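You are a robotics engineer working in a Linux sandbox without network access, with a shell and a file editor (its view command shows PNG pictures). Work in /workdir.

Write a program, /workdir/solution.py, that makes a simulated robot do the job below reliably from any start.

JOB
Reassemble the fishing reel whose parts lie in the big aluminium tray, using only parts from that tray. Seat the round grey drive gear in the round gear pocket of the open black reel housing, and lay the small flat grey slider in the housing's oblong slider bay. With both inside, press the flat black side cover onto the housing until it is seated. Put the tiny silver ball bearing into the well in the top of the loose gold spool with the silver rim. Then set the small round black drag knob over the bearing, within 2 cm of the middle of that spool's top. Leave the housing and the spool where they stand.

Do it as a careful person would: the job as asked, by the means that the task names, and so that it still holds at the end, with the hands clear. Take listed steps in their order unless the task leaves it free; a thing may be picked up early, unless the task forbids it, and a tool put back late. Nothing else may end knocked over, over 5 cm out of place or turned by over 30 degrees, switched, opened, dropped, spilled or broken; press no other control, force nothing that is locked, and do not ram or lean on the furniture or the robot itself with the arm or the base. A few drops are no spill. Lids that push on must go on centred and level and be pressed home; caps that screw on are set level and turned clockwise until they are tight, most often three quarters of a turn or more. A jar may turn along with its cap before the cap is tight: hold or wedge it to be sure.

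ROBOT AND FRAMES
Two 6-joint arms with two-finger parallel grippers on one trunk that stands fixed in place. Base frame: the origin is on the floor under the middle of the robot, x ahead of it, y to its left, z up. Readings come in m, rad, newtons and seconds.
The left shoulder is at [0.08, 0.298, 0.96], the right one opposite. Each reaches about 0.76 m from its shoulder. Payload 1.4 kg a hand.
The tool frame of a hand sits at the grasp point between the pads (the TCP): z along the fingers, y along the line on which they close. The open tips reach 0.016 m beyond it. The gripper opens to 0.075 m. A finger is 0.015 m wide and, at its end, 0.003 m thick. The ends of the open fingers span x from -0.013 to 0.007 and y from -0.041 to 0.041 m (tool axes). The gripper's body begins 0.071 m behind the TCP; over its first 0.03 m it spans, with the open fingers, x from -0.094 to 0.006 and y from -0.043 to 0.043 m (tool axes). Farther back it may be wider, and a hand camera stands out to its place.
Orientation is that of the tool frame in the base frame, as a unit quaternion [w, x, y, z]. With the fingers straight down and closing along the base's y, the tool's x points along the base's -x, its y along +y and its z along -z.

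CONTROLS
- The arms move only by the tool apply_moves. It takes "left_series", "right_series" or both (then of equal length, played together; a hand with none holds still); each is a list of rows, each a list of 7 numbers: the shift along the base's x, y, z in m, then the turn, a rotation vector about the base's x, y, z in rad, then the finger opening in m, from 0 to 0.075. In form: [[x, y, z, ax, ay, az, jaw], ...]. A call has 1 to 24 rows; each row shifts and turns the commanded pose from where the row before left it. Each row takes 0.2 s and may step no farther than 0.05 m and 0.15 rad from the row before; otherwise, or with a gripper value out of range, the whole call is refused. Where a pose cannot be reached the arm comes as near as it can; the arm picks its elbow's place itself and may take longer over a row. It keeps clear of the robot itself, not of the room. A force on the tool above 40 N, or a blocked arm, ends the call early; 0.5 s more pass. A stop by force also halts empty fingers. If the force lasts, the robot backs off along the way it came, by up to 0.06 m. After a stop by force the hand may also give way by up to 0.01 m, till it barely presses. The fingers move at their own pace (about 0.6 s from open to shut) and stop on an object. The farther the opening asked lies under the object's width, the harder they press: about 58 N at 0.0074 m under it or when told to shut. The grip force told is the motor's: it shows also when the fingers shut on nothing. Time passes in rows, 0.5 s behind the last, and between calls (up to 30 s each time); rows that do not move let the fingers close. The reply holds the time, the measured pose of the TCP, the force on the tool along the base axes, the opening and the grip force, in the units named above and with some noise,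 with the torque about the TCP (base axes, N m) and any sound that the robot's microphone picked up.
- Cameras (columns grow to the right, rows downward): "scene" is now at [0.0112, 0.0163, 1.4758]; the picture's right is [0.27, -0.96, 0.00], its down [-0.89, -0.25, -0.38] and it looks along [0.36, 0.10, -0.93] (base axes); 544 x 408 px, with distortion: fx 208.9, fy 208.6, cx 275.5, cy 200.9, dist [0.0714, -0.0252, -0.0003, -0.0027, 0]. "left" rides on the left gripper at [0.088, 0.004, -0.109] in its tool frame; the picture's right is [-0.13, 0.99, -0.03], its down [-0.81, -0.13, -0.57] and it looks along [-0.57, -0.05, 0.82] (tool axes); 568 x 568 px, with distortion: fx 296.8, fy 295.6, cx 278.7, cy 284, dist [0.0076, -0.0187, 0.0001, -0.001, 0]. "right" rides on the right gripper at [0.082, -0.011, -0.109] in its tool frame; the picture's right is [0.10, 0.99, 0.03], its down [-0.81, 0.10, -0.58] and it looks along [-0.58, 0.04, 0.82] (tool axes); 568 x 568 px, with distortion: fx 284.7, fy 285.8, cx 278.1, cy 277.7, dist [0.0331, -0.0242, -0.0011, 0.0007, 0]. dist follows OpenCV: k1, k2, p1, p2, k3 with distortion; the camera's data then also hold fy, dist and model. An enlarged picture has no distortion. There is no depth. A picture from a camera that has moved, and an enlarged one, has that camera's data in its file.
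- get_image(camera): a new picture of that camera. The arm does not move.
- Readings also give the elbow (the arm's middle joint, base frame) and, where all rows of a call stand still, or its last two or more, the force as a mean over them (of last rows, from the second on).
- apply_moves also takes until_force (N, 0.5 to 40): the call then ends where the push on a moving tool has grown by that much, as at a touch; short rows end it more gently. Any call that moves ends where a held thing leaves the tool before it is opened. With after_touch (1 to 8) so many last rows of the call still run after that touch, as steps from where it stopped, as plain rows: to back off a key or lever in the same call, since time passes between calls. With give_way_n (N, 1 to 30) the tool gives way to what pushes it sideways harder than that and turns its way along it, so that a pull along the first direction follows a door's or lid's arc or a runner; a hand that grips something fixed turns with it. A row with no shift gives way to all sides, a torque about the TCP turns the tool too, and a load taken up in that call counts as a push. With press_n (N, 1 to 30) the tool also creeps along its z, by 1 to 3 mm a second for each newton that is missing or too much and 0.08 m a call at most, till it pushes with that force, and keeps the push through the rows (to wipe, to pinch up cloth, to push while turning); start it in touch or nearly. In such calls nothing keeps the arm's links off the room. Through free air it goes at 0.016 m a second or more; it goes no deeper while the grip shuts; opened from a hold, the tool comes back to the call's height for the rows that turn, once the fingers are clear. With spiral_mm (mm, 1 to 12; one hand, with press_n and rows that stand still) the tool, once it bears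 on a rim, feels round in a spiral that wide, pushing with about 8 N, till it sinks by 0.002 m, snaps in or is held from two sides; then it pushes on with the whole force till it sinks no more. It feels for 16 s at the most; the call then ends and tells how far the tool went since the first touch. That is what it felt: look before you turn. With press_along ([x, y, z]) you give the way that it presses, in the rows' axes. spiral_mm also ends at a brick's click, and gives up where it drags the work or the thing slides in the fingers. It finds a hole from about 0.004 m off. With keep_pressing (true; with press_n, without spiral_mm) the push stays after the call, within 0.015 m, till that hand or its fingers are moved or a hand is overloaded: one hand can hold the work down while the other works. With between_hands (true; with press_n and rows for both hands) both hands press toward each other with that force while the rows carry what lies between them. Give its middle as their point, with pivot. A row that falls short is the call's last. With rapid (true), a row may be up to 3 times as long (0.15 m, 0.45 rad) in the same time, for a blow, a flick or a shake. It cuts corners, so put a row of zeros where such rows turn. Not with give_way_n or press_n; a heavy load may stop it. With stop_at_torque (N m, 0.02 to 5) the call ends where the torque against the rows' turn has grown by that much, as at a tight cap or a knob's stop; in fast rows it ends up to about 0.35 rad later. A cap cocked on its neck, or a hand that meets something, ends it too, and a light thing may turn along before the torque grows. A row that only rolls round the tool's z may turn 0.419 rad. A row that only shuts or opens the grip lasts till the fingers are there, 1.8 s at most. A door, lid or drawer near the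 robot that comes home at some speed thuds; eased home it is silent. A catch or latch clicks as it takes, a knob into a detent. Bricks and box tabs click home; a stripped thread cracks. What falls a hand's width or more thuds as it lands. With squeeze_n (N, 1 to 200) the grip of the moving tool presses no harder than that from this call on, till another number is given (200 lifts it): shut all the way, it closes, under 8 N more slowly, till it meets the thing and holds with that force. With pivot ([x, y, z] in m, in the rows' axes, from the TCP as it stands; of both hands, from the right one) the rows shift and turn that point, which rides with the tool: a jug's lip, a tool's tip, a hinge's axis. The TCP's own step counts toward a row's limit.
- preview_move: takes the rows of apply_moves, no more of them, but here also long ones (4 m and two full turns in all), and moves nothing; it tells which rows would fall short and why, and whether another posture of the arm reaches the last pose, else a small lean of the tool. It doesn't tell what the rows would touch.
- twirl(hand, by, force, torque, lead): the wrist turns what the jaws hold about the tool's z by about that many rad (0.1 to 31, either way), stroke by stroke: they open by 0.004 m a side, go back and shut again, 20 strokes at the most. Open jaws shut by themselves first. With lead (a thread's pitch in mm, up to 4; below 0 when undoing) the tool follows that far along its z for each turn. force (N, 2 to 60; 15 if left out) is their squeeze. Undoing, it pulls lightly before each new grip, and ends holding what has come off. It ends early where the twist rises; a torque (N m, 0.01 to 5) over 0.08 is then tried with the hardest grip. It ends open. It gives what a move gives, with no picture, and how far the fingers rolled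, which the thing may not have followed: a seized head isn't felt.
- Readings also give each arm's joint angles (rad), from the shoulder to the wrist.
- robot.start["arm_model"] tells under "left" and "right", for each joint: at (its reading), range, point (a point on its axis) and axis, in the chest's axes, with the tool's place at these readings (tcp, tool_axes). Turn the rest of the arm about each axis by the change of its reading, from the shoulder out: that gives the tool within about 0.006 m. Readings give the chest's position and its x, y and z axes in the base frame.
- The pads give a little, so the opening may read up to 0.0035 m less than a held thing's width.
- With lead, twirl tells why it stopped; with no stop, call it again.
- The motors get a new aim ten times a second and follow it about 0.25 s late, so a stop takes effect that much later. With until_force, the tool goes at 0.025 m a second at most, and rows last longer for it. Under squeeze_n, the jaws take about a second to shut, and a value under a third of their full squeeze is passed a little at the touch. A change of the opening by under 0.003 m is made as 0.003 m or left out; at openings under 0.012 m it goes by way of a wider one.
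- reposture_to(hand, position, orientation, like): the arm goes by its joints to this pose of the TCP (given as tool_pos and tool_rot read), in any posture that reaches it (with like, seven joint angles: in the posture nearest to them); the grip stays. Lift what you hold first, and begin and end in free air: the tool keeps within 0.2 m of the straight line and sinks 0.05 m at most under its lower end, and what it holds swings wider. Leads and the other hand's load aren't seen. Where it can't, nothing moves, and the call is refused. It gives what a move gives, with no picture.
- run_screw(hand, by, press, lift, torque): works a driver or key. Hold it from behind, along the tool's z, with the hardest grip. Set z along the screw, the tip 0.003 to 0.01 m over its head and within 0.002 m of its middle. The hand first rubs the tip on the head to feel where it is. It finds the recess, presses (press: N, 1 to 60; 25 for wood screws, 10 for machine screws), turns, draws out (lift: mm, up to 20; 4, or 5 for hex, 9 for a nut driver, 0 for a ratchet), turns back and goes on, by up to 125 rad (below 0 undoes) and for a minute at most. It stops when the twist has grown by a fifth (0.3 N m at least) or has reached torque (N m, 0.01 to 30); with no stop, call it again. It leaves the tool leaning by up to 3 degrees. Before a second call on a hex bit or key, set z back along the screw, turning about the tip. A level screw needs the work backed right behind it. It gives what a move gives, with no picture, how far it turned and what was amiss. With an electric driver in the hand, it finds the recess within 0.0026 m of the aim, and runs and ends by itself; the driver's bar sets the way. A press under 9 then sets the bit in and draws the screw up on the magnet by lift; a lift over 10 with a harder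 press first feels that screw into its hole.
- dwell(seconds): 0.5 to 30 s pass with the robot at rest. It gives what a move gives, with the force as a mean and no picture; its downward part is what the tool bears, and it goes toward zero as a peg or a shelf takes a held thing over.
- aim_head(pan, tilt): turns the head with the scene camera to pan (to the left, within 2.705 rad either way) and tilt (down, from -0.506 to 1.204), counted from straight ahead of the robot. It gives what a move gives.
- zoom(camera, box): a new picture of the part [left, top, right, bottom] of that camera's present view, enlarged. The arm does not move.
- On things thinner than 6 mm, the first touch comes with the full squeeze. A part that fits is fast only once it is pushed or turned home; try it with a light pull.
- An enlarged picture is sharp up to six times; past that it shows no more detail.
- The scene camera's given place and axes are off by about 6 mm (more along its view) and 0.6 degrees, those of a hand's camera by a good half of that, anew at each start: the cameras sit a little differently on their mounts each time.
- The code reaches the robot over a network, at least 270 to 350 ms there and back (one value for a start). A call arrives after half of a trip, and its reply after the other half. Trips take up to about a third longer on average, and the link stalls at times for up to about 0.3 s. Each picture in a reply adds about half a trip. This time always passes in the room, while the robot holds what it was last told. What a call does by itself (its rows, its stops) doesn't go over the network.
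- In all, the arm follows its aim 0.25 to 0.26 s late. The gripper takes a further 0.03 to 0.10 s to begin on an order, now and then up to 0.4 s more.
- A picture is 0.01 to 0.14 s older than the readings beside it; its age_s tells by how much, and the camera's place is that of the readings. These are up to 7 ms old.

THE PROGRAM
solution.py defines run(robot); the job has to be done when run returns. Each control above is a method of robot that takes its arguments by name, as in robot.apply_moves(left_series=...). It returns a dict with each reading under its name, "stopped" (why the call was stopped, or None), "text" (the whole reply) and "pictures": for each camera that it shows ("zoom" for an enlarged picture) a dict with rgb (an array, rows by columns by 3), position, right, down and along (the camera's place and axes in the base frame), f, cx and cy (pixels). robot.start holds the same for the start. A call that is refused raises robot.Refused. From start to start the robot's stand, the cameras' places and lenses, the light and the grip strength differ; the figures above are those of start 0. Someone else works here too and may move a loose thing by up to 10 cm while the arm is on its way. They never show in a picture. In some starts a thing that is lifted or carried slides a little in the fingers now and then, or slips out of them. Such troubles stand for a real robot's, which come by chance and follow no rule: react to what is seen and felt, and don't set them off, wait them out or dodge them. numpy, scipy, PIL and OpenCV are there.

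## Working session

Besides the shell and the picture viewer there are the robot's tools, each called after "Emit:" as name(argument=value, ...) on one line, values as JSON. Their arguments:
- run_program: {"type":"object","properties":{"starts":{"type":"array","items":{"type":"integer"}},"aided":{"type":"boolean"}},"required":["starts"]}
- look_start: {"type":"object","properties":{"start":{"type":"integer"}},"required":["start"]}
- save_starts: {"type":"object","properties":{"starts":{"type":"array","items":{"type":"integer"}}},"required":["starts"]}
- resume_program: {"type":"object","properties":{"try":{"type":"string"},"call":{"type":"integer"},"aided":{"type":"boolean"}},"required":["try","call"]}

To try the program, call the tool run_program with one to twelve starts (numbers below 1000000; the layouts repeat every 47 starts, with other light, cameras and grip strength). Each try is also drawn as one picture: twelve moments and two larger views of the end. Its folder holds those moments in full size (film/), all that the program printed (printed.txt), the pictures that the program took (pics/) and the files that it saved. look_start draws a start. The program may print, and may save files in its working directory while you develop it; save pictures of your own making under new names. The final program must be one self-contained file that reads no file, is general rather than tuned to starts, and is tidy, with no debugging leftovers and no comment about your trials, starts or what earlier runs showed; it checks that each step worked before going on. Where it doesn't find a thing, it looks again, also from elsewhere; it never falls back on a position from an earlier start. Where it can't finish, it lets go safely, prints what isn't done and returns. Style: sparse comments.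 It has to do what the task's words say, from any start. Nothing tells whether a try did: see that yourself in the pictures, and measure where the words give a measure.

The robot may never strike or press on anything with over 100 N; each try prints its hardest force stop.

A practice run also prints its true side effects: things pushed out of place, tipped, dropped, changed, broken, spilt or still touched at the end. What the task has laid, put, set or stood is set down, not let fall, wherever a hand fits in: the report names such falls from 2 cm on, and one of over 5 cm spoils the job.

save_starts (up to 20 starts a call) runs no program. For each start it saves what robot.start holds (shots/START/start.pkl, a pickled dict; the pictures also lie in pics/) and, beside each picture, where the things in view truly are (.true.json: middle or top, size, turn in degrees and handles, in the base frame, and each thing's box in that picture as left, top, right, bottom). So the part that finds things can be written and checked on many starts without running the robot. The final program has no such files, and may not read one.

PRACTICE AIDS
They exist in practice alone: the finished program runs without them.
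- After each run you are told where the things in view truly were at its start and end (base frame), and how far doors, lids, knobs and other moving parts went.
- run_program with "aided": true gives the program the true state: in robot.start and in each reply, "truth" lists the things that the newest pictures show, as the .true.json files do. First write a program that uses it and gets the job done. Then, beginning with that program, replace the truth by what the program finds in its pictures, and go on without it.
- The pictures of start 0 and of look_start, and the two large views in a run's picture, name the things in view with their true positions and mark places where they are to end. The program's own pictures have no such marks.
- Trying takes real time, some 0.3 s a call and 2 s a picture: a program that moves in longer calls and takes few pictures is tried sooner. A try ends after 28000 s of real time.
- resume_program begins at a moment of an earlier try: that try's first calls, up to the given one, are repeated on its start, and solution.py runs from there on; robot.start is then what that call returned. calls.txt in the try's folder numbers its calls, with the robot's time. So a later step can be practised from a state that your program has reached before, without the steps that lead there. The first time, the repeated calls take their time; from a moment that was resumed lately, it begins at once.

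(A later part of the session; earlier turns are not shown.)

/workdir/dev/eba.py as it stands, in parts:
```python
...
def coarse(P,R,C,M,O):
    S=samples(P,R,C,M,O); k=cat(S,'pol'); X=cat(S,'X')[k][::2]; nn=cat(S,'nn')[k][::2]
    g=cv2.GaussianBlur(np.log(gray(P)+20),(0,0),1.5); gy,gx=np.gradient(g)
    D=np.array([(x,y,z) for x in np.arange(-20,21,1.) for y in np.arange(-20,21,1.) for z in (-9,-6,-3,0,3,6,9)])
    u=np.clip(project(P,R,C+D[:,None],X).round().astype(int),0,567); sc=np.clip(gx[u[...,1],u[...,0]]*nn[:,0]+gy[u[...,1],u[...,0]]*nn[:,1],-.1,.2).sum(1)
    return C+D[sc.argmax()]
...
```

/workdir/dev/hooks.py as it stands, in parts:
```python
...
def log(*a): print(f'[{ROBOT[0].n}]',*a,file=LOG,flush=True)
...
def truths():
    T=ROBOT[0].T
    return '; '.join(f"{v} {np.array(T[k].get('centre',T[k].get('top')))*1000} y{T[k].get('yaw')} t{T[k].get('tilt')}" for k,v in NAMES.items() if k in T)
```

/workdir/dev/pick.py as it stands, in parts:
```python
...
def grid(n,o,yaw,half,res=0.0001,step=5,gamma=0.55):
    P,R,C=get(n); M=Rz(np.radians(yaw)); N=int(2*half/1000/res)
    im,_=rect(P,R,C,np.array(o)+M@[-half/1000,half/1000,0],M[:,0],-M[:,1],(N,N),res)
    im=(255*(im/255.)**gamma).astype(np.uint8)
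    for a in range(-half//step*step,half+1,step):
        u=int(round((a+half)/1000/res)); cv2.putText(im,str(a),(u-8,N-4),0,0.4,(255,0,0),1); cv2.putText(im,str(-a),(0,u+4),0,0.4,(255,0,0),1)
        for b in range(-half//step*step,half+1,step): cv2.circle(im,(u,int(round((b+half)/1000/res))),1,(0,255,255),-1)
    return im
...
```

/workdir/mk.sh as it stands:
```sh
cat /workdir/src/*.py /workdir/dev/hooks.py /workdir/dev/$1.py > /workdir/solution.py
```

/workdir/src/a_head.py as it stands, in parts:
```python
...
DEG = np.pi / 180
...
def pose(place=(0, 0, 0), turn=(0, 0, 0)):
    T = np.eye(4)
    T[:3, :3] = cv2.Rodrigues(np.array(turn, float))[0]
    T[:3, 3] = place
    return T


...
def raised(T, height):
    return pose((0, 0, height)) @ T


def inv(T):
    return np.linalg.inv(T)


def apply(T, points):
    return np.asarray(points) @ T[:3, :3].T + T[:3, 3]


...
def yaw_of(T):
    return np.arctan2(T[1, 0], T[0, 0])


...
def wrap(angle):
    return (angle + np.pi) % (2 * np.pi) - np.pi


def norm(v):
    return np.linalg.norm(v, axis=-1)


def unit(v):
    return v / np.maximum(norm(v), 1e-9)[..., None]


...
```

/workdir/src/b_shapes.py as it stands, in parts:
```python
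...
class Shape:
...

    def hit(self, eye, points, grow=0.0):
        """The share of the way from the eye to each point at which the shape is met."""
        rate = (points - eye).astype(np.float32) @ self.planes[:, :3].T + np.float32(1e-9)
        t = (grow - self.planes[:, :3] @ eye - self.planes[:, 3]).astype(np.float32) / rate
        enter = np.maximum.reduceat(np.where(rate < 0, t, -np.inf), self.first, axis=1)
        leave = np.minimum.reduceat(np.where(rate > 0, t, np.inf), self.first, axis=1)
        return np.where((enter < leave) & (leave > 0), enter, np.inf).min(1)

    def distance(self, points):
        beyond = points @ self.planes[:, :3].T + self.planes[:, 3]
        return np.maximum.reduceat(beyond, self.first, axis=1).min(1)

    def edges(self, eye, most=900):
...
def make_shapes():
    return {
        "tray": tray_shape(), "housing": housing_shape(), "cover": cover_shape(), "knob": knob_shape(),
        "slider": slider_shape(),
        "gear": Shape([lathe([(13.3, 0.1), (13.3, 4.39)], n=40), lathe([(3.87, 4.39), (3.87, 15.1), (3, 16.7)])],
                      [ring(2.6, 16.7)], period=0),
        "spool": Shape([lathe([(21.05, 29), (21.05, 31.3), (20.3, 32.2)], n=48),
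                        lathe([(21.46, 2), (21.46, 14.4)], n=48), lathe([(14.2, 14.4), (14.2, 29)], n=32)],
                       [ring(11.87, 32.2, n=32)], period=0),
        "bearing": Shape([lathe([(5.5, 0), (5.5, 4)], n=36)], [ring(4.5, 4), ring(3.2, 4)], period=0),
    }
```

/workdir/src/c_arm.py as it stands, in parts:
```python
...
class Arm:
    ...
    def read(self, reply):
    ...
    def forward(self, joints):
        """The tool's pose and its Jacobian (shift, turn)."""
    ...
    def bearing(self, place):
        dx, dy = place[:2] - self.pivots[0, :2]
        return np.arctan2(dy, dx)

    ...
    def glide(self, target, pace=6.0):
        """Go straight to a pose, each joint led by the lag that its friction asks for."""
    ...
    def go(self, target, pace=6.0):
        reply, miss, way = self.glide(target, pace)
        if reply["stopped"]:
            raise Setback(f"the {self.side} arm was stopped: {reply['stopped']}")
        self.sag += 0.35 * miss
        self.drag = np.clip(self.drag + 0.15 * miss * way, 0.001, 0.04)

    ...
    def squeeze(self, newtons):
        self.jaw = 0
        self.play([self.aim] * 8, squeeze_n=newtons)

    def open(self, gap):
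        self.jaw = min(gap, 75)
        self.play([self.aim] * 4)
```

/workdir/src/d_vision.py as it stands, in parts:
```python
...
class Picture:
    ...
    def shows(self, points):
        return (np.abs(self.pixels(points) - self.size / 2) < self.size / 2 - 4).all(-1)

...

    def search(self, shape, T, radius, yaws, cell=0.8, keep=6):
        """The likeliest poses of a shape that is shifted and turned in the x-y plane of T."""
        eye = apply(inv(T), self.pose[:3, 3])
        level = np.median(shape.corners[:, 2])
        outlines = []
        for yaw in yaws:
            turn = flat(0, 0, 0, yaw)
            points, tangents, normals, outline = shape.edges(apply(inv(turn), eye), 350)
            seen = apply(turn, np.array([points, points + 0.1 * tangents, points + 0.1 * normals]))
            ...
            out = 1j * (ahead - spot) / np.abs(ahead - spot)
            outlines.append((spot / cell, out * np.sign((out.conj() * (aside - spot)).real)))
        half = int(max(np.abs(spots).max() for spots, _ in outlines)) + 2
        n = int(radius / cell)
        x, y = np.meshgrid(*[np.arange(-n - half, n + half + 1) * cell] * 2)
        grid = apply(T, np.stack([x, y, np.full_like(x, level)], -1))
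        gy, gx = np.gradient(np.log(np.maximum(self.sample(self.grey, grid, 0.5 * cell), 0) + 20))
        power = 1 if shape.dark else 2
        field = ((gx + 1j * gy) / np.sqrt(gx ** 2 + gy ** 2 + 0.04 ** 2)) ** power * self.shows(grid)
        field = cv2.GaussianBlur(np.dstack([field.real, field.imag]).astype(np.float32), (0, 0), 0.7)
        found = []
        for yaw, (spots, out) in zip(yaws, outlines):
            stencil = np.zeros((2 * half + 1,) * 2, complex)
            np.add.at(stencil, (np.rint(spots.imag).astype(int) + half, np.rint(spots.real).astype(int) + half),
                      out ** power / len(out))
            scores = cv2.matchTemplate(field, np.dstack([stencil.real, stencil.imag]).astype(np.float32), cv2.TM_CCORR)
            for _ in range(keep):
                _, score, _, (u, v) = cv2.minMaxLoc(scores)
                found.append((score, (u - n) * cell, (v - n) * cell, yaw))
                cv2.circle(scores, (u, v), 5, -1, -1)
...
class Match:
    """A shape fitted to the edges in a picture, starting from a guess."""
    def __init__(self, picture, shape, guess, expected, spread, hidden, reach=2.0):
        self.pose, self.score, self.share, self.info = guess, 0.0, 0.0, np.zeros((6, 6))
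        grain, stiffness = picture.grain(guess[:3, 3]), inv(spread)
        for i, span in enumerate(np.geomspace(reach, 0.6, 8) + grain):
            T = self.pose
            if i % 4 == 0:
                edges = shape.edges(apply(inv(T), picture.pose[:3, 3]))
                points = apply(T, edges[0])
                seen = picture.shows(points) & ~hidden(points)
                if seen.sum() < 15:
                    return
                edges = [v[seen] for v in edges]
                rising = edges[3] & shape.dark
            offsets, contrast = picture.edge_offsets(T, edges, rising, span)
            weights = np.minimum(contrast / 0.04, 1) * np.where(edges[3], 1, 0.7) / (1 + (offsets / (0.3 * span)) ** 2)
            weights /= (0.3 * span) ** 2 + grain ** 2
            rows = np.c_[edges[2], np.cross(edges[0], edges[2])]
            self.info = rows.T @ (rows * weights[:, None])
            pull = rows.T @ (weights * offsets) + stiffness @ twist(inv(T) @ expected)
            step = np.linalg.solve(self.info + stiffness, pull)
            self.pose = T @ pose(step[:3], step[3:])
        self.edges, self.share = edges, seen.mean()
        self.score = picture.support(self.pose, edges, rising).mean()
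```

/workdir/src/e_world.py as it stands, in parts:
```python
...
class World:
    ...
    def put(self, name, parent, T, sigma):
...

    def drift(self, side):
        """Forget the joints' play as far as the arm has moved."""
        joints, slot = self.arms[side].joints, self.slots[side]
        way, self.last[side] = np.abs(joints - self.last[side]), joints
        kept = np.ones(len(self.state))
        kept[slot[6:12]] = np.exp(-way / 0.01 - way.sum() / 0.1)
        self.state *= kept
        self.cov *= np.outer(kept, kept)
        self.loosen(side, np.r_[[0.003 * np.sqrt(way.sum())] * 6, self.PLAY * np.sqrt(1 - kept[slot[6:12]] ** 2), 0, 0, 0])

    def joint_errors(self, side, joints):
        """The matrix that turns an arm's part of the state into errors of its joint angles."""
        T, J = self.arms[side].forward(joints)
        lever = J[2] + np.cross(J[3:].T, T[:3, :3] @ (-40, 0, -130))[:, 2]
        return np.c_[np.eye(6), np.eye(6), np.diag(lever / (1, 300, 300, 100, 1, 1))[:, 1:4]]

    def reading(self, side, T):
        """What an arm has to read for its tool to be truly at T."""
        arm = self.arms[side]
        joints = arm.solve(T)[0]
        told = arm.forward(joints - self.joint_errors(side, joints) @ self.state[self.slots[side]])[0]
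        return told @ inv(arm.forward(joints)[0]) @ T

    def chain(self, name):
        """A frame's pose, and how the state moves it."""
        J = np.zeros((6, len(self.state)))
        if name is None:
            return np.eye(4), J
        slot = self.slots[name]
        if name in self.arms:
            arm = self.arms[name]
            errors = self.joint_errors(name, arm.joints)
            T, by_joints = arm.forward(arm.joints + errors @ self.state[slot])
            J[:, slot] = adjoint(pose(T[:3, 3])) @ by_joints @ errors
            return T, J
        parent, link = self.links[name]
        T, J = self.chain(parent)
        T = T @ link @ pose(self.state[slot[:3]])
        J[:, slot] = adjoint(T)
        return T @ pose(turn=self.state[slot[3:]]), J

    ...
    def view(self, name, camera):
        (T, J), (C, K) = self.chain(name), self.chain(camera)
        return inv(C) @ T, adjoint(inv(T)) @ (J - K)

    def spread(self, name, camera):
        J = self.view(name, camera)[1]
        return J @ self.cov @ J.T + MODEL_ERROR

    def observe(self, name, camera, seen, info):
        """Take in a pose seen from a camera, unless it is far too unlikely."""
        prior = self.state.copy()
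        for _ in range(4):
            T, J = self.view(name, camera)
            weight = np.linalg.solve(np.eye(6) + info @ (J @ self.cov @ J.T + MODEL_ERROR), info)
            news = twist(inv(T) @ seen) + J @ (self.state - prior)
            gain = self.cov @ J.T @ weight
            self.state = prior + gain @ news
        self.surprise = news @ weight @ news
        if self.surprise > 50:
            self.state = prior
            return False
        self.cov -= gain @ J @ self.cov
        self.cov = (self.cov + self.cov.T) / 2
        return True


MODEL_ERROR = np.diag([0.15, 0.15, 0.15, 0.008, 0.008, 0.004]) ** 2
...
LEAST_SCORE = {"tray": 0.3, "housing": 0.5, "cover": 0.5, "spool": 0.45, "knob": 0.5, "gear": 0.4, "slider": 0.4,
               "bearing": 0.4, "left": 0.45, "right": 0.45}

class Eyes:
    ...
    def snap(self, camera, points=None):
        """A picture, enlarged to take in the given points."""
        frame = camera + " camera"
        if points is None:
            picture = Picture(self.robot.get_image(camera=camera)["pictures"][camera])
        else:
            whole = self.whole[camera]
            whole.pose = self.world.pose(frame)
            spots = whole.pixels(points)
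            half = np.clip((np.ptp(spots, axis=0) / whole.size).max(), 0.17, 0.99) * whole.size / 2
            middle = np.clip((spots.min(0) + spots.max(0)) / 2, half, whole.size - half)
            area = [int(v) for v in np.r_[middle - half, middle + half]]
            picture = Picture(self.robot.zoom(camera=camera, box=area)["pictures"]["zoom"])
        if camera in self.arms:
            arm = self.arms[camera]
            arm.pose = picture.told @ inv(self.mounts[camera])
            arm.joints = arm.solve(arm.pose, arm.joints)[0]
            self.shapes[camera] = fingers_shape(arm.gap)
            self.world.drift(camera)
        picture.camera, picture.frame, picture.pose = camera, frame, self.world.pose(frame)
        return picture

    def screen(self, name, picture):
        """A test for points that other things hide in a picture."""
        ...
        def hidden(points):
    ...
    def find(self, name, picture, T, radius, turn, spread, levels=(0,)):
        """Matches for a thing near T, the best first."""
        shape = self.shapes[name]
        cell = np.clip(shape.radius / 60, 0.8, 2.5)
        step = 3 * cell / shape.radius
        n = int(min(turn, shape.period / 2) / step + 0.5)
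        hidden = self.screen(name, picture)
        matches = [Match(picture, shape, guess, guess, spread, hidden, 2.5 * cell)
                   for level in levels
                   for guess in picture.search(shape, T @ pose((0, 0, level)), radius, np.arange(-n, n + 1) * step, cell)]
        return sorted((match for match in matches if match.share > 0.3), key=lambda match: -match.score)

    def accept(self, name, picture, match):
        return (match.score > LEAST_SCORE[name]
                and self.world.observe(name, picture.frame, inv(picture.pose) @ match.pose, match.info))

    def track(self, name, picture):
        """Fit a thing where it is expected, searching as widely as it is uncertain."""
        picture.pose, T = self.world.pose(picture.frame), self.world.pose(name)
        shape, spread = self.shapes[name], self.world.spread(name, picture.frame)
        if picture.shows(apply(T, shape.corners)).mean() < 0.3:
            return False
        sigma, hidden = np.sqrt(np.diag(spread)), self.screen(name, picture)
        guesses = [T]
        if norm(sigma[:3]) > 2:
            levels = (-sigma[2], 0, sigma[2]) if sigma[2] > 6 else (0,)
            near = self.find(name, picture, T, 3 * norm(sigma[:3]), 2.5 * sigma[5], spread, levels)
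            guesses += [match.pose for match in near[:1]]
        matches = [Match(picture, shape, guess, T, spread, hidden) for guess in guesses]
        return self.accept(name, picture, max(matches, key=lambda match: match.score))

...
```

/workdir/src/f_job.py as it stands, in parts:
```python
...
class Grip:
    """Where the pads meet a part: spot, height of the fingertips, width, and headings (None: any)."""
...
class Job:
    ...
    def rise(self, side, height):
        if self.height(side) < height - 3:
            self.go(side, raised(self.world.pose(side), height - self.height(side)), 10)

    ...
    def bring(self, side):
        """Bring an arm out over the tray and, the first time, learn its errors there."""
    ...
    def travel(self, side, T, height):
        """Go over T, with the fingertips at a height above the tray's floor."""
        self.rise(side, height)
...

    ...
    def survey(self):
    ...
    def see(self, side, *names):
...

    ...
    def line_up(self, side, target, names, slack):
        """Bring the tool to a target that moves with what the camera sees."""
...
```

```bash
cd /workdir && python3 - <<'EOF'
import re
def sub(f,a,b,n=1):
    s=open(f).read(); assert a in s,(f,a); open(f,'w').write(s.replace(a,b))
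open('dev/ed.py','w').write('''def sub(f,a,b):
    import glob
    f=(glob.glob('/workdir/src/'+f+'_*')+[f])[0]; s=open(f).read(); assert a in s,(f,a); open(f,'w').write(s.replace(a,b))
def between(f,a,b,new):
    import glob
    f=(glob.glob('/workdir/src/'+f+'_*')+[f])[0]; s=open(f).read(); i=s.index(a); j=s.index(b,i+1) if b else len(s); open(f,'w').write(s[:i]+new+s[j:])
''')
from dev.ed import *
sub('b','(13.3, 0.1), (13.3, 4.39)','(13.55, 0.1), (13.55, 4.39)')
between('e','    OFFSETS','    def put','''    OFFSETS = [0.03, 0.04, 0.04, 0.05, 0.05, 0.05]
    WANDER = np.array([2.5, 3, 4, 5, 4, 4]) / 1000
    JITTER = np.array([1.5, 0.5, 0.5, 1.5, 2, 2]) / 1000
    BENDING = [0.015] * 3
    BACKLASH = np.array([2.5, 0, 0, 0, 1.5, 2]) / 1000

    def __init__(self, arms):
        self.arms, self.links, self.slots = arms, {}, {}
        self.state, self.cov = np.zeros(0), np.zeros((0, 0))
        self.last = {side: arm.joints for side, arm in arms.items()}
        self.slack = {side: np.zeros(6) for side in arms}
        for side in arms:
            self.put(side, None, None, np.r_[self.OFFSETS, self.WANDER, self.BENDING])

''')
between('e','    def drift','    def joint_errors','''    def drift(self, side):
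        """Forget what was learnt about the joints' local errors as far as the arm has moved."""
        joints, slot = self.arms[side].joints, self.slots[side][6:12]
        self.slack[side] = self.slack_at(side, joints)
        way, self.last[side] = np.abs(joints - self.last[side]), joints
        kept = np.exp(-way.sum() / 1.5)
        self.state[slot] *= kept
        self.cov[slot] *= kept
        self.cov[:, slot] *= kept
        self.cov[slot, slot] += self.WANDER ** 2 * (1 - kept ** 2) + self.JITTER ** 2 * np.minimum(way / 0.005, 1)

    def slack_at(self, side, joints):
        return np.clip(self.slack[side] - (joints - self.last[side]), -self.BACKLASH, self.BACKLASH)

''')
sub('e','''        told = arm.forward(joints - self.joint_errors(side, joints) @ self.state[self.slots[side]])[0]
        return told @ inv(arm.forward(joints)[0]) @ T
''','''        links = joints - self.joint_errors(side, joints) @ self.state[self.slots[side]]
        ahead = np.clip((links - self.last[side] - self.slack[side]) / 0.0005, -1, 1)
        motors = links + ahead * self.BACKLASH - (1 - np.abs(ahead)) * self.slack[side]
        return arm.forward(motors)[0] @ inv(arm.forward(joints)[0]) @ T
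''')
sub('e','''            errors = self.joint_errors(name, arm.joints)
            T, by_joints = arm.forward(arm.joints + errors @ self.state[slot])''','''            if arm.joints is not self.last[name]:
                self.drift(name)
            errors = self.joint_errors(name, arm.joints)
            T, by_joints = arm.forward(arm.joints + self.slack[name] + errors @ self.state[slot])''')
sub('e',"            self.world.drift(camera)\n","")
sub('e','''        J = self.view(name, camera)[1]
        return J @ self.cov @ J.T + MODEL_ERROR

    def observe(self, name, camera, seen, info):''','''        J = self.view(name, camera)[1]
        return J @ self.cov @ J.T + MODEL_ERROR

    def observe(self, name, camera, seen, info, noise):''')
sub('e',"(J @ self.cov @ J.T + MODEL_ERROR), info)","(J @ self.cov @ J.T + noise), info)")
between('e','    def accept','    def track','''    def accept(self, name, picture, match):
        seen = inv(picture.pose) @ match.pose
        depth = np.r_[inv(seen)[:3, 3] * 0.15 / self.shapes[name].radius, 0, 0, 0]
        return (match.score > LEAST_SCORE[name]
                and self.world.observe(name, picture.frame, seen, match.info, MODEL_ERROR + np.outer(depth, depth)))

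''')
sub('e',"np.arange(-n, n + 1) * step, cell)]","yaws, hidden, cell)]")
sub('e',"        hidden = self.screen(name, picture)\n        matches = [Match(picture, shape, guess, guess","        yaws, hidden = np.arange(-n, n + 1) * step, self.screen(name, picture)\n        matches = [Match(picture, shape, guess, guess")
sub('d',"radius, yaws, cell=0.8, keep=6)","radius, yaws, hidden, cell, keep=8)")
sub('d',"** power * self.shows(grid)\n","** power * self.shows(grid)\n        coarse = grid[2::4, 2::4]\n        field *= 1 - cv2.resize(hidden(coarse.reshape(-1, 3)).reshape(coarse.shape[:2]).astype(float), x.shape)\n")
between('b','    def hit','    def distance','''    def hit(self, eye, points, grow=0.0):
        """The share of the way from the eye to each point at which the shape is met."""
        share = np.full(len(points), np.inf)
        near = norm(np.cross(eye, unit(points - eye))) < norm(self.corners).max() + 1
        rate = (points[near] - eye).astype(np.float32) @ self.planes[:, :3].T + np.float32(1e-9)
        t = (grow - self.planes[:, :3] @ eye - self.planes[:, 3]).astype(np.float32) / rate
        enter = np.maximum.reduceat(np.where(rate < 0, t, -np.inf), self.first, axis=1)
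        leave = np.minimum.reduceat(np.where(rate > 0, t, np.inf), self.first, axis=1)
        share[near] = np.where((enter < leave) & (leave > 0), enter, np.inf).min(1)
        return share

''')
sub('d',"        self.edges, self.share = edges, seen.mean()","        self.edges, self.share = edges, seen.mean()")
sub('e',"if match.share > 0.3)","if match.share > 0.25)")
sub('e','"left": 0.45, "right": 0.45','"left": 0.35, "right": 0.35')
EOF
cat > dev/t_probe.py <<'EOF'
def run(robot):
    robot=ROBOT[0]=Rec(robot); j=Job(robot); w=j.world; side='left'; arm=j.arms[side]
    j.survey(); log(truths()); j.bring(side)
    tests=[('slider',(0,8,2.5),0,30,90),('slider',(0,8,4.5),2.5,30,90),('slider',(0,-4,4.5),2.5,30,90),('slider',(0,-3,2),0,0.1,90),
       ('cover',(0,0,6),3,30,90),('cover',(-10.5,1,3),0,64,90),('cover',(-25,10,4),3,0.1,90),
       ('knob',(0,0,5),3,12,90),('knob',(0,0,2),0,32,None),('bearing',(0,0,2),0,19,None),('spool',(0,0,24),22,0.1,None),('gear',(0,0,8),3,16,None),
       ('housing',(0,4,3),1,0.1,90),('housing',(-22,8,8),6,0.1,90),('housing',(-22,1,4),2,0.1,90)]
    for name,spot,tips,op,hd in tests:
      try:
        g=Grip(spot,tips,op); lean=(28 if name=='gear' else 16)*DEG; b=arm.bearing(w.pose(name)[:3,3])
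        h=b if hd is None else b+wrap(2*(yaw_of(w.pose(name))+hd*DEG-b))/2
        if name in('cover','bearing','spool','knob'): lean=4*DEG
        hand=lambda z:raised(g.hand(w.pose(name),h,lean),z)
        j.rise(side,55); arm.jaw=op; j.travel(side,hand(0),55); j.see(side,name)
        top=j.eyes.shapes[name].height-tips
        j.go(side,hand(top+10)); j.see(side,name); j.line_up(side,lambda:hand(top+3),[name],1.5)
        arm.glide(w.reading(side,hand(-4)),4); j.see(side,name); z1=apply(w.pose(side,name),[(6,0,15.6),(-2,0,16)]); f1=arm.force[2]
        gaps=[]
        if op>1:
            arm.glide(raised(arm.pose,0.3)); arm.squeeze(8); gaps.append(arm.gap); arm.squeeze(25); gaps.append(arm.gap); arm.open(op)
        log('PROBE',name,spot,tips,'tip at',z1[0],z1[1,2].round(1),'F',f1,'gaps',np.array(gaps))
      except Setback as e: log('PROBE fail',name,e)
    j.rise(side,55)
EOF
sh mk.sh t_probe
```

```text
(no output)
```

Emit:
run_program(starts=[2], aided=true)

```text
start 2: the program ran to its end; ended at 345 s after 195 calls; force stops 0; side effects: none; picture: runs/017_start2/film.png
truly, at the start (base frame, m): main drive gear middle [0.509, -0.072, 0.763], turned -59.0 degrees; gear pocket top [0.483, 0.087, 0.757], turned -113.0 degrees; oscillation slider middle [0.503, 0.013, 0.759], turned -96.0 degrees; slider bay top [0.491, 0.103, 0.762], turned -113.0 degrees; open reel housing middle [0.46, 0.081, 0.763], turned -113.0 degrees; large ball bearing middle [0.319, 0.012, 0.756], turned -84.0 degrees; gold spool well top [0.321, 0.137, 0.778], turned -87.0 degrees; loose drag knob middle [0.383, 0.063, 0.759], turned 109.0 degrees; gold spool middle [0.321, 0.137, 0.771], turned -87.0 degrees; fresh tissue middle [0.489, -0.492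, 0.791], its own corners [[0.54, -0.438, 0.792], [0.419, -0.468, 0.794], [0.438, -0.544, 0.78], [0.559, -0.515, 0.782]], 100% lying open; striped tissue pack middle [0.486, -0.461, 0.77]; green handled pliers handle middle [0.354, -0.355, 0.757], turned to 0.0 degrees (shut 0.0, open 32.0); green handled pliers middle [0.36, -0.342, 0.757], turned -170.0 degrees; claw hammer middle [0.449, -0.373, 0.763], turned -155.0 degrees; small blue pliers handle middle [0.396, -0.306, 0.756], turned to 0.0 degrees (shut 0.0, open 32.0); small blue pliers middle [0.407, -0.298, 0.756], turned 170.0 degrees
truly, at the end (base frame, m): main drive gear middle [0.51, -0.072, 0.763], turned -59.0 degrees; gear pocket top [0.483, 0.087, 0.757], turned -113.0 degrees; oscillation slider middle [0.502, 0.009, 0.759], turned -99.0 degrees; slider bay top [0.492, 0.103, 0.762], turned -113.0 degrees; open reel housing middle [0.461, 0.081, 0.763], turned -113.0 degrees; large ball bearing middle [0.32, 0.012, 0.756], turned -84.0 degrees; gold spool well top [0.321, 0.137, 0.778], turned -87.0 degrees; loose drag knob middle [0.384, 0.062, 0.759], turned 113.0 degrees; gold spool middle [0.321, 0.137, 0.771], turned -87.0 degrees; large cross screwdriver bit middle [0.489, 0.159, 0.758], turned 162.0 degrees; bit extension middle [0.503, 0.159, 0.759], turned -85.0 degrees; greasy tissue shred middle [0.461, 0.055, 0.756], turned -110.0 degrees; cover screw middle [0.453, 0.054, 0.756], turned -85.0 degrees; medium flat screwdriver bit middle [0.481, 0.184, 0.758], turned 83.0 degrees; multitool handle middle [0.572, 0.127, 0.761], turned to 0.2 degrees (shut 42.0, open 0.0); cover screw middle [0.477, 0.028, 0.756], turned -37.0 degrees
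truly, parts that move: green handled pliers handle turns from 0 (shut) to 32 (open) degrees: 0 at the start, 0 to 0 on the way, 0 at the end; small blue pliers handle turns from 0 (shut) to 32 (open) degrees: 0 at the start, 0 to 0 on the way, 0 at the end; yellow lined reel crank turns from 0 (shut) to 360 (open) degrees: 0 at the start, 0 to 0 on the way, 0 at the end; blue banded reel crank turns from 0 (shut) to 360 (open) degrees: 0 at the start, 0 to 0 on the way, 0 at the end; multitool handle turns from 42 (shut) to 0 (open) degrees: 0.2 at the start, 0.2 to 0.2 on the way, 0.2 at the end
```

```bash
cd /workdir && grep -E "PROBE| NO " runs/017*/log.txt | cut -c1-150 | head -50
```

```text
[26] PROBE slider (0, 8, 2.5) 0 tip at [-0.6  2.6  1. ] 2.8 F 5.6 gaps [20.2 19.9]
[41] PROBE slider (0, 8, 4.5) 2.5 tip at [-0.1  3.2  2. ] 3.8 F 3.1 gaps [18.2 16.5]
[54] PROBE slider (0, -4, 4.5) 2.5 tip at [ 0.2 -6.6  1.1] 2.9 F 2.8 gaps [18.5 17.9]
[67]    left NO sc 0.32 sh 0.34 chi -1 d [-0.4 -0.  -0.3 -0.1  1.4 -0. ]
[67] PROBE slider (0, -3, 2) 0 tip at [ 0.6 -6.4  3.7] 5.5 F 4.8 gaps []
[75]    left NO sc 0.33 sh 0.39 chi -1 d [-0.  -0.   0.  -0.  -0.4 -0.2]
[77]    left NO sc 0.22 sh 0.39 chi -1 d [-0.  -0.   0.1 -0.  -0.4 -0.1]
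[81] PROBE cover (0, 0, 6) 3 tip at [ 1.4 -2.4  4.8] 4.9 F 4.7 gaps [0. 0.]
[94] PROBE cover (-10.5, 1, 3) 0 tip at [-10.9  -2.7   0.7] 0.8 F 3.8 gaps [55.2 54.9]
[97]    left NO sc -0.16 sh 0.35 chi -1 d [ 0.   0.   0.  -0.2 -0.1  0. ]
[102]    knob NO sc 0.00 sh 0.00 chi -1 d [ 0.  0.  0. -0.  0.  0.]
[104]    left NO sc 0.31 sh 0.35 chi -1 d [ 0.   0.1  0.   0.1 -0.3  0. ]
[104]    knob NO sc 0.00 sh 0.00 chi -1 d [ 0. -0.  0.  0.  0. -0.]
[104] PROBE cover (-25, 10, 4) 3 tip at [-24.2   7.3   4.7] 4.8 F 4.6 gaps []
[107]    left NO sc 0.34 sh 0.38 chi -1 d [ 0.1  0.1  0.   0.1 -0.2  0.1]
[109]    left NO sc 0.33 sh 0.38 chi -1 d [ 0.1  0.1  0.   0.  -0.2  0.2]
[111]    left NO sc 0.35 sh 0.38 chi -1 d [ 0.   0.1  0.   0.  -0.3  0.2]
[111]    slider NO sc 0.00 sh 0.00 chi -1 d [ 0. -0.  0.  0. -0.  0.]
[113]    left NO sc 0.20 sh 0.38 chi -1 d [ 0.   0.1  0.  -0.  -0.3  0.2]
[117] PROBE knob (0, 0, 5) 3 tip at [ 0.  -3.2  4.7] 4.9 F 6.2 gaps [3.6 3.1]
[130] PROBE knob (0, 0, 2) 0 tip at [-2.3 -2.2  0.2] 0.4 F 3.2 gaps [24.4 24.1]
[143] PROBE bearing (0, 0, 2) 0 tip at [-2.1  3.   1. ] 1.2 F 4.1 gaps [9.8 9.8]
[146]    left NO sc 0.35 sh 0.33 chi -1 d [-0.4 -0.2 -0.3  0.1  1.4 -0.1]
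[146]    knob NO sc 0.00 sh 0.00 chi -1 d [ 0.7  0.6  0.3  0.   0.  -0. ]
[148]    knob NO sc 0.00 sh 0.00 chi -1 d [ 0. -0.  0.  0. -0.  0.]
[150]    knob NO sc 0.00 sh 0.00 chi -1 d [ 0.  0.  0. -0.  0. -0.]
[152]    left NO sc 0.11 sh 0.29 chi -1 d [-0.4  0.1 -0.2 -0.1  1.3 -0. ]
[152]    knob NO sc 0.00 sh 0.00 chi -1 d [ 0.  0.  0.  0. -0. -0.]
[152] PROBE spool (0, 0, 24) 22 tip at [-3.7  2.7 25. ] 25.1 F 7.3 gaps []
[167] PROBE gear (0, 0, 8) 3 tip at [ 0.9 -0.8  5.7] 9.3 F 1.9 gaps [6.7 6.7]
[174]    left NO sc 0.05 sh 0.35 chi -1 d [-0.2 -0.  -0.1 -0.   0.7 -0. ]
[176]    left NO sc -0.23 sh 0.33 chi -1 d [-0.1  0.  -0.1 -0.1  0.6 -0. ]
[176] PROBE housing (0, 4, 3) 1 tip at [-0.4  1.3  2.7] 4.6 F 3.8 gaps []
[183]    left NO sc 0.15 sh 0.35 chi -1 d [-0.2  0.  -0.1 -0.2  0.6 -0. ]
[185]    left NO sc -0.15 sh 0.35 chi -1 d [-0.1 -0.  -0.1 -0.1  0.6 -0. ]
[185] PROBE housing (-22, 8, 8) 6 tip at [-21.9   5.1   7.2] 9.1 F 2.8 gaps []
[190]    left NO sc 0.29 sh 0.35 chi -1 d [-0.2 -0.  -0.1 -0.   0.5 -0. ]
[192]    left NO sc -0.01 sh 0.35 chi -1 d [-0.2  0.  -0.1 -0.1  0.6 -0. ]
[194]    left NO sc -0.24 sh 0.31 chi -1 d [-0.1 -0.1 -0.1  0.1  0.6 -0. ]
[194] PROBE housing (-22, 1, 4) 2 tip at [-21.2  -1.1   5.3] 7.1 F 3.5 gaps []
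```

```bash
cd /workdir && wc -l src/*.py dev/*.py && cat src/a_head.py src/b_shapes.py
```

```text
   85 src/a_head.py
  177 src/b_shapes.py
  131 src/c_arm.py
  139 src/d_vision.py
  229 src/e_world.py
  250 src/f_job.py
   72 dev/ba.py
   45 dev/base.py
   14 dev/core.py
   73 dev/eba.py
   42 dev/eba2.py
    6 dev/ed.py
   33 dev/errfit.py
   36 dev/hooks.py
   21 dev/kin.py
   92 dev/lib.py
   20 dev/mont.py
    9 dev/ov.py
   22 dev/pick.py
    8 dev/pics.py
   20 dev/rec.py
   23 dev/replay.py
   66 dev/shapes.py
   23 dev/t_data.py
   12 dev/t_gear.py
   23 dev/t_probe.py
   10 dev/t_settle.py
 1681 total
"""Reassemble the fishing reel in the aluminium tray.

Lengths are millimetres and poses are 4 x 4 matrices. Edge models of the parts are fitted to the
pictures, and one Kalman filter tracks the parts together with the errors of arms and cameras.
"""
import itertools
from collections import namedtuple

import cv2
import numpy as np
from scipy.linalg import block_diag
from scipy.spatial import ConvexHull
from scipy.spatial.transform import Rotation

DEG = np.pi / 180
SIDES = ("left", "right")


class Setback(Exception):
    """A step did not work and may be tried again."""


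# ---------------------------------------------------------------- poses

def pose(place=(0, 0, 0), turn=(0, 0, 0)):
    T = np.eye(4)
    T[:3, :3] = cv2.Rodrigues(np.array(turn, float))[0]
    T[:3, 3] = place
    return T


def flat(x, y, z=0.0, yaw=0.0):
    return pose((x, y, z), (0, 0, yaw))


def raised(T, height):
    return pose((0, 0, height)) @ T


def inv(T):
    return np.linalg.inv(T)


def apply(T, points):
    return np.asarray(points) @ T[:3, :3].T + T[:3, 3]


def turn_of(T):
    return Rotation.from_matrix(T[:3, :3]).as_rotvec()


def yaw_of(T):
    return np.arctan2(T[1, 0], T[0, 0])


def tilt_of(T):
    return np.arccos(np.clip(T[2, 2], -1, 1))


def difference(A, B):
    """Shift and rotation vector that take B to A."""
    return np.r_[A[:3, 3] - B[:3, 3], turn_of(A @ inv(B))]


def stepped(T, step):
    moved = pose(turn=step[3:]) @ T
    moved[:3, 3] = T[:3, 3] + step[:3]
    return moved


def wrap(angle):
    return (angle + np.pi) % (2 * np.pi) - np.pi


def norm(v):
    return np.linalg.norm(v, axis=-1)


def unit(v):
    return v / np.maximum(norm(v), 1e-9)[..., None]


def hand_pose(heading, lean):
    """Fingers down, closing level across the heading, tips leaning out along it."""
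    return flat(0, 0, 0, heading) @ pose(turn=(0, np.pi - lean, 0))


# ---------------------------------------------------------------- shapes

class Shape:
    """Convex solids and drawn loops, with their edges sampled for matching."""

    def __init__(self, solids, loops=(), dark=False, plain=False, period=2 * np.pi):
        self.dark, self.plain, self.period = dark, plain, period
        self.corners = np.vstack([*solids, *loops])
        self.radius = norm(self.corners[:, :2]).max()
        self.height = self.corners[:, 2].max()
        lines, planes = [], []
        for corners in solids:
            hull = ConvexHull(corners)
            planes.append(np.unique(hull.equations.round(4), axis=0))
            normals = hull.equations[:, :3]
            for face, (tri, others) in enumerate(zip(corners[hull.simplices], hull.neighbors)):
                lines += [(tri[i - 1], tri[i - 2], normals[face], normals[other], False)
                          for i, other in enumerate(others)
                          if other > face and normals[face] @ normals[other] < 0.99999]
        up = np.array([0, 0, 1.0])
        lines += [(a, b, up, up, True) for loop in loops for a, b in zip(loop, np.roll(loop, 1, 0))]
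        samples = []
        for a, b, *rest in lines:
            n = max(1, round(norm(b - a) / 0.8))
            samples += [(a + (b - a) * (i + 0.5) / n, unit(b - a), *rest) for i in range(n)]
        self.points, self.tangents, self.face1, self.face2, self.drawn = map(np.array, zip(*samples))
        self.first = np.cumsum([0] + [len(p) for p in planes[:-1]])
        self.planes = np.vstack(planes).astype(np.float32)

    def hit(self, eye, points, grow=0.0):
        """The share of the way from the eye to each point at which the shape is met."""
        share = np.full(len(points), np.inf)
        near = norm(np.cross(eye, unit(points - eye))) < norm(self.corners).max() + 1
        rate = (points[near] - eye).astype(np.float32) @ self.planes[:, :3].T + np.float32(1e-9)
        t = (grow - self.planes[:, :3] @ eye - self.planes[:, 3]).astype(np.float32) / rate
        enter = np.maximum.reduceat(np.where(rate < 0, t, -np.inf), self.first, axis=1)
        leave = np.minimum.reduceat(np.where(rate > 0, t, np.inf), self.first, axis=1)
        share[near] = np.where((enter < leave) & (leave > 0), enter, np.inf).min(1)
        return share

    def distance(self, points):
        beyond = points @ self.planes[:, :3].T + self.planes[:, 3]
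        return np.maximum.reduceat(beyond, self.first, axis=1).min(1)

    def edges(self, eye, most=900):
        """Points, tangents and outward normals of the edges in sight, and which are outline."""
        ray = unit(eye - self.points)
        front1, front2 = (ray * self.face1).sum(1) > 0, (ray * self.face2).sum(1) > 0
        across = np.cross(self.tangents, ray)
        i = np.flatnonzero(((front1 != front2) | (front1 & self.drawn)) & (norm(across) > 0.3))
        i = i[::len(i) // most + 1]
        i = i[self.hit(eye, self.points[i], -0.06) > 1]
        points, normals = self.points[i], unit(across[i])
        normals *= np.where((normals * (self.face1 + self.face2)[i]).sum(1) < 0, -1, 1)[:, None]
        outline = ~self.drawn[i]
        for aside in (0.15, 0.7):
            outline &= np.isinf(self.hit(eye, points + aside * normals))
        keep = outline | self.drawn[i] | (not self.plain)
        return points[keep], self.tangents[i][keep], normals[keep], outline[keep]


def ring(radius, z, middle=(0, 0), n=24):
    angles = (np.arange(n) + 0.5) * 2 * np.pi / n
    radius = radius / np.sqrt(np.sinc(2 / n))
    return np.c_[middle[0] + radius * np.cos(angles), middle[1] + radius * np.sin(angles), np.full(n, z)]


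def lathe(profile, middle=(0, 0), n=24):
    return np.vstack([ring(radius, z, middle, n) for radius, z in profile])


def prism(outline, *heights):
    return np.array([(x, y, z) for z in heights for x, y in outline], float)


def box(xs, ys, zs):
    return np.array(list(itertools.product(xs, ys, zs)), float)


def rod(radius, x0, x1, y, z):
    return lathe([(radius, x0), (radius, x1)], (y, z), 16)[:, [2, 0, 1]]


def swept(path, sections):
    """Solids that join upright cross-sections (sideways, height) along a level path."""
    ahead = unit(np.gradient(np.array(path, float), axis=0))
    cuts = [[(x - ty * s, y + tx * s, z) for s, z in section]
            for (x, y), (tx, ty), section in zip(path, ahead, sections)]
    return [np.array(a + b) for a, b in zip(cuts, cuts[1:])]


def tube(stations):
    circle = ring(1, 0, n=12)[:, :2]
    return swept([s[:2] for s in stations], [circle * (w, h) + (0, z) for _, _, w, h, z in stations])


def inset(outline, depth):
    along = unit(np.roll(outline, -1, 0) - outline)
    after = np.c_[-along[:, 1], along[:, 0]]
    before = np.roll(after, 1, 0)
    return outline + depth * (after + before) / (1 + (after * before).sum(1))[:, None]


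BODY = np.array([(17.48, 17.48), (10.69, 23.46), (-8.18, 24.64), (-25.28, 21.76), (-35.26, 13.9),
                 (-38.35, 0.94), (-32.46, -13.94), (-14.77, -17.54), (8.32, -17.74), (17.31, -9.36)])
EARS = [(11.38, 25.26), (-26.04, 23.49), (-36.08, -9.79), (-9.63, -19.53)]
TRAY_FLOOR, TRAY_RIM = np.array([116.5, 162.0]), 22.0


def housing_shape():
    inner = inset(BODY, 2.6)
    walls = [prism([BODY[i], BODY[i - 1], inner[i - 1], inner[i]], 1.9, 16.89) for i in range(len(BODY))]
    bosses = [lathe([(3, 6), (3, 17.13)], ear, 12) for ear in EARS]
    neck = [rod(4.96, 17, 24.6, 8.51, 11.77), rod(3.81, 24, 31.6, 8.51, 11.77)]
    stem = tube([(6.45, -16.7, 9.0, 6.6, 6.8), (10.77, -24.71, 6.76, 5.9, 7.22), (21.18, -29.65, 5.75, 5.14, 6.9),
                 (28.59, -33.65, 5.28, 4.52, 6.55), (34.57, -41.59, 4.77, 4.87, 6.4),
                 (36.35, -48.65, 4.63, 4.31, 5.84), (36.17, -56.93, 5.08, 3.44, 4.43)])
    foot = tube([(6.14, -58.22, 2.51, 4.26, 6.11), (20.03, -58.83, 3.63, 5.17, 5.48), (35.36, -59.7, 4.05, 5.9, 5.92),
                 (50.29, -61.14, 3.5, 5.9, 5.91), (67.38, -63.54, 2.36, 4.44, 6.01)])
    return Shape([prism(BODY, 0.43, 2)] + walls + bosses + neck + stem + foot,
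                 [ring(1.34, 17.13, ear, 10) for ear in EARS], dark=True, plain=True)


def cover_shape():
    ears = [lathe([(3, 2.0), (3, 4.52)], ear, 12) for ear in EARS]
    holes = [ring(1.34, 4.52, ear, 10) for ear in EARS] + [ring(4.44, 9.1)]
    return Shape([prism(BODY, 2.48, 4.21), lathe([(10.87, 4.21), (7, 9.1)])] + ears, holes, dark=True, plain=True)


def slider_shape():
    plate = [(-11.27, -1.53), (-4.19, -12.53), (4.67, -13.07), (10.66, -7.72), (10.16, 10.96), (8.15, 13.02),
             (-6.14, 13.93), (-10.2, 10.51)]
    ridge = itertools.repeat([(-1.2, 1.5), (1.2, 1.5), (-1.2, 4.7), (1.2, 4.7), (-0.84, 5.53), (0.84, 5.53), (0, 5.89)])
    return Shape([prism(plate, 0.2, 1.55), rod(3.91, -8.26, 8.86, 7.87, 4.24)]
                 + swept([(-8.28, 2.53), (-8.93, -2.94), (-3.92, -11.01)], ridge)
                 + swept([(6.49, 3.96), (8.87, -0.63), (8.6, -8.01), (5.11, -11.02)], ridge))


def knob_shape():
    bar = np.vstack([box((-1.91, 1.91), (-10.4, 10.4), (3.1, 9)), box((-0.9, 0.9), (-11.39, 11.39), (3.1, 9)),
                     box((-0.9, 0.9), (-10.4, 10.4), (9.97,))])
    return Shape([lathe([(12.71, 0.1), (12.71, 3.11), (3, 4.5)], n=12), bar], dark=True, period=np.pi)


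def rounded(half, radius):
    corners = ring(radius, 0)[:, :2]
    return corners + np.sign(corners) * (half - radius)


def tray_shape():
    return Shape([prism(rounded(TRAY_FLOOR + 22.5, 44), TRAY_RIM - 3, TRAY_RIM)],
                 [prism(rounded(TRAY_FLOOR, 18), 0.5)], period=np.pi)


FINGER = [[(6.5, 0.1, 15), (5, 0.1, 16), (-2, 0.1, 16), (-6, 0.1, 14), (6.5, 2.5, 15), (6.5, 3.05, 14), (-2, 2.5, 15.5)],
          [(6.5, 0, -12.3), (6.5, 7.7, -12.3), (-25, 0, -12.3), (-25, 7.7, -12.3)],
          [(6.5, 0, -58), (6.5, 26.75, -58), (-58, 0, -58), (-58, 26.75, -58)]]


def fingers_shape(gap):
    return Shape([(np.array(a + b) + (0, gap / 2, 0)) * (1, sign, 1)
                  for a, b in zip(FINGER, FINGER[1:]) for sign in (1, -1)], dark=True, plain=True)


def make_shapes():
    return {
        "tray": tray_shape(), "housing": housing_shape(), "cover": cover_shape(), "knob": knob_shape(),
        "slider": slider_shape(),
        "gear": Shape([lathe([(13.55, 0.1), (13.55, 4.39)], n=40), lathe([(3.87, 4.39), (3.87, 15.1), (3, 16.7)])],
                      [ring(2.6, 16.7)], period=0),
        "spool": Shape([lathe([(21.05, 29), (21.05, 31.3), (20.3, 32.2)], n=48),
                        lathe([(21.46, 2), (21.46, 14.4)], n=48), lathe([(14.2, 14.4), (14.2, 29)], n=32)],
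                       [ring(11.87, 32.2, n=32)], period=0),
        "bearing": Shape([lathe([(5.5, 0), (5.5, 4)], n=36)], [ring(4.5, 4), ring(3.2, 4)], period=0),
    }
```

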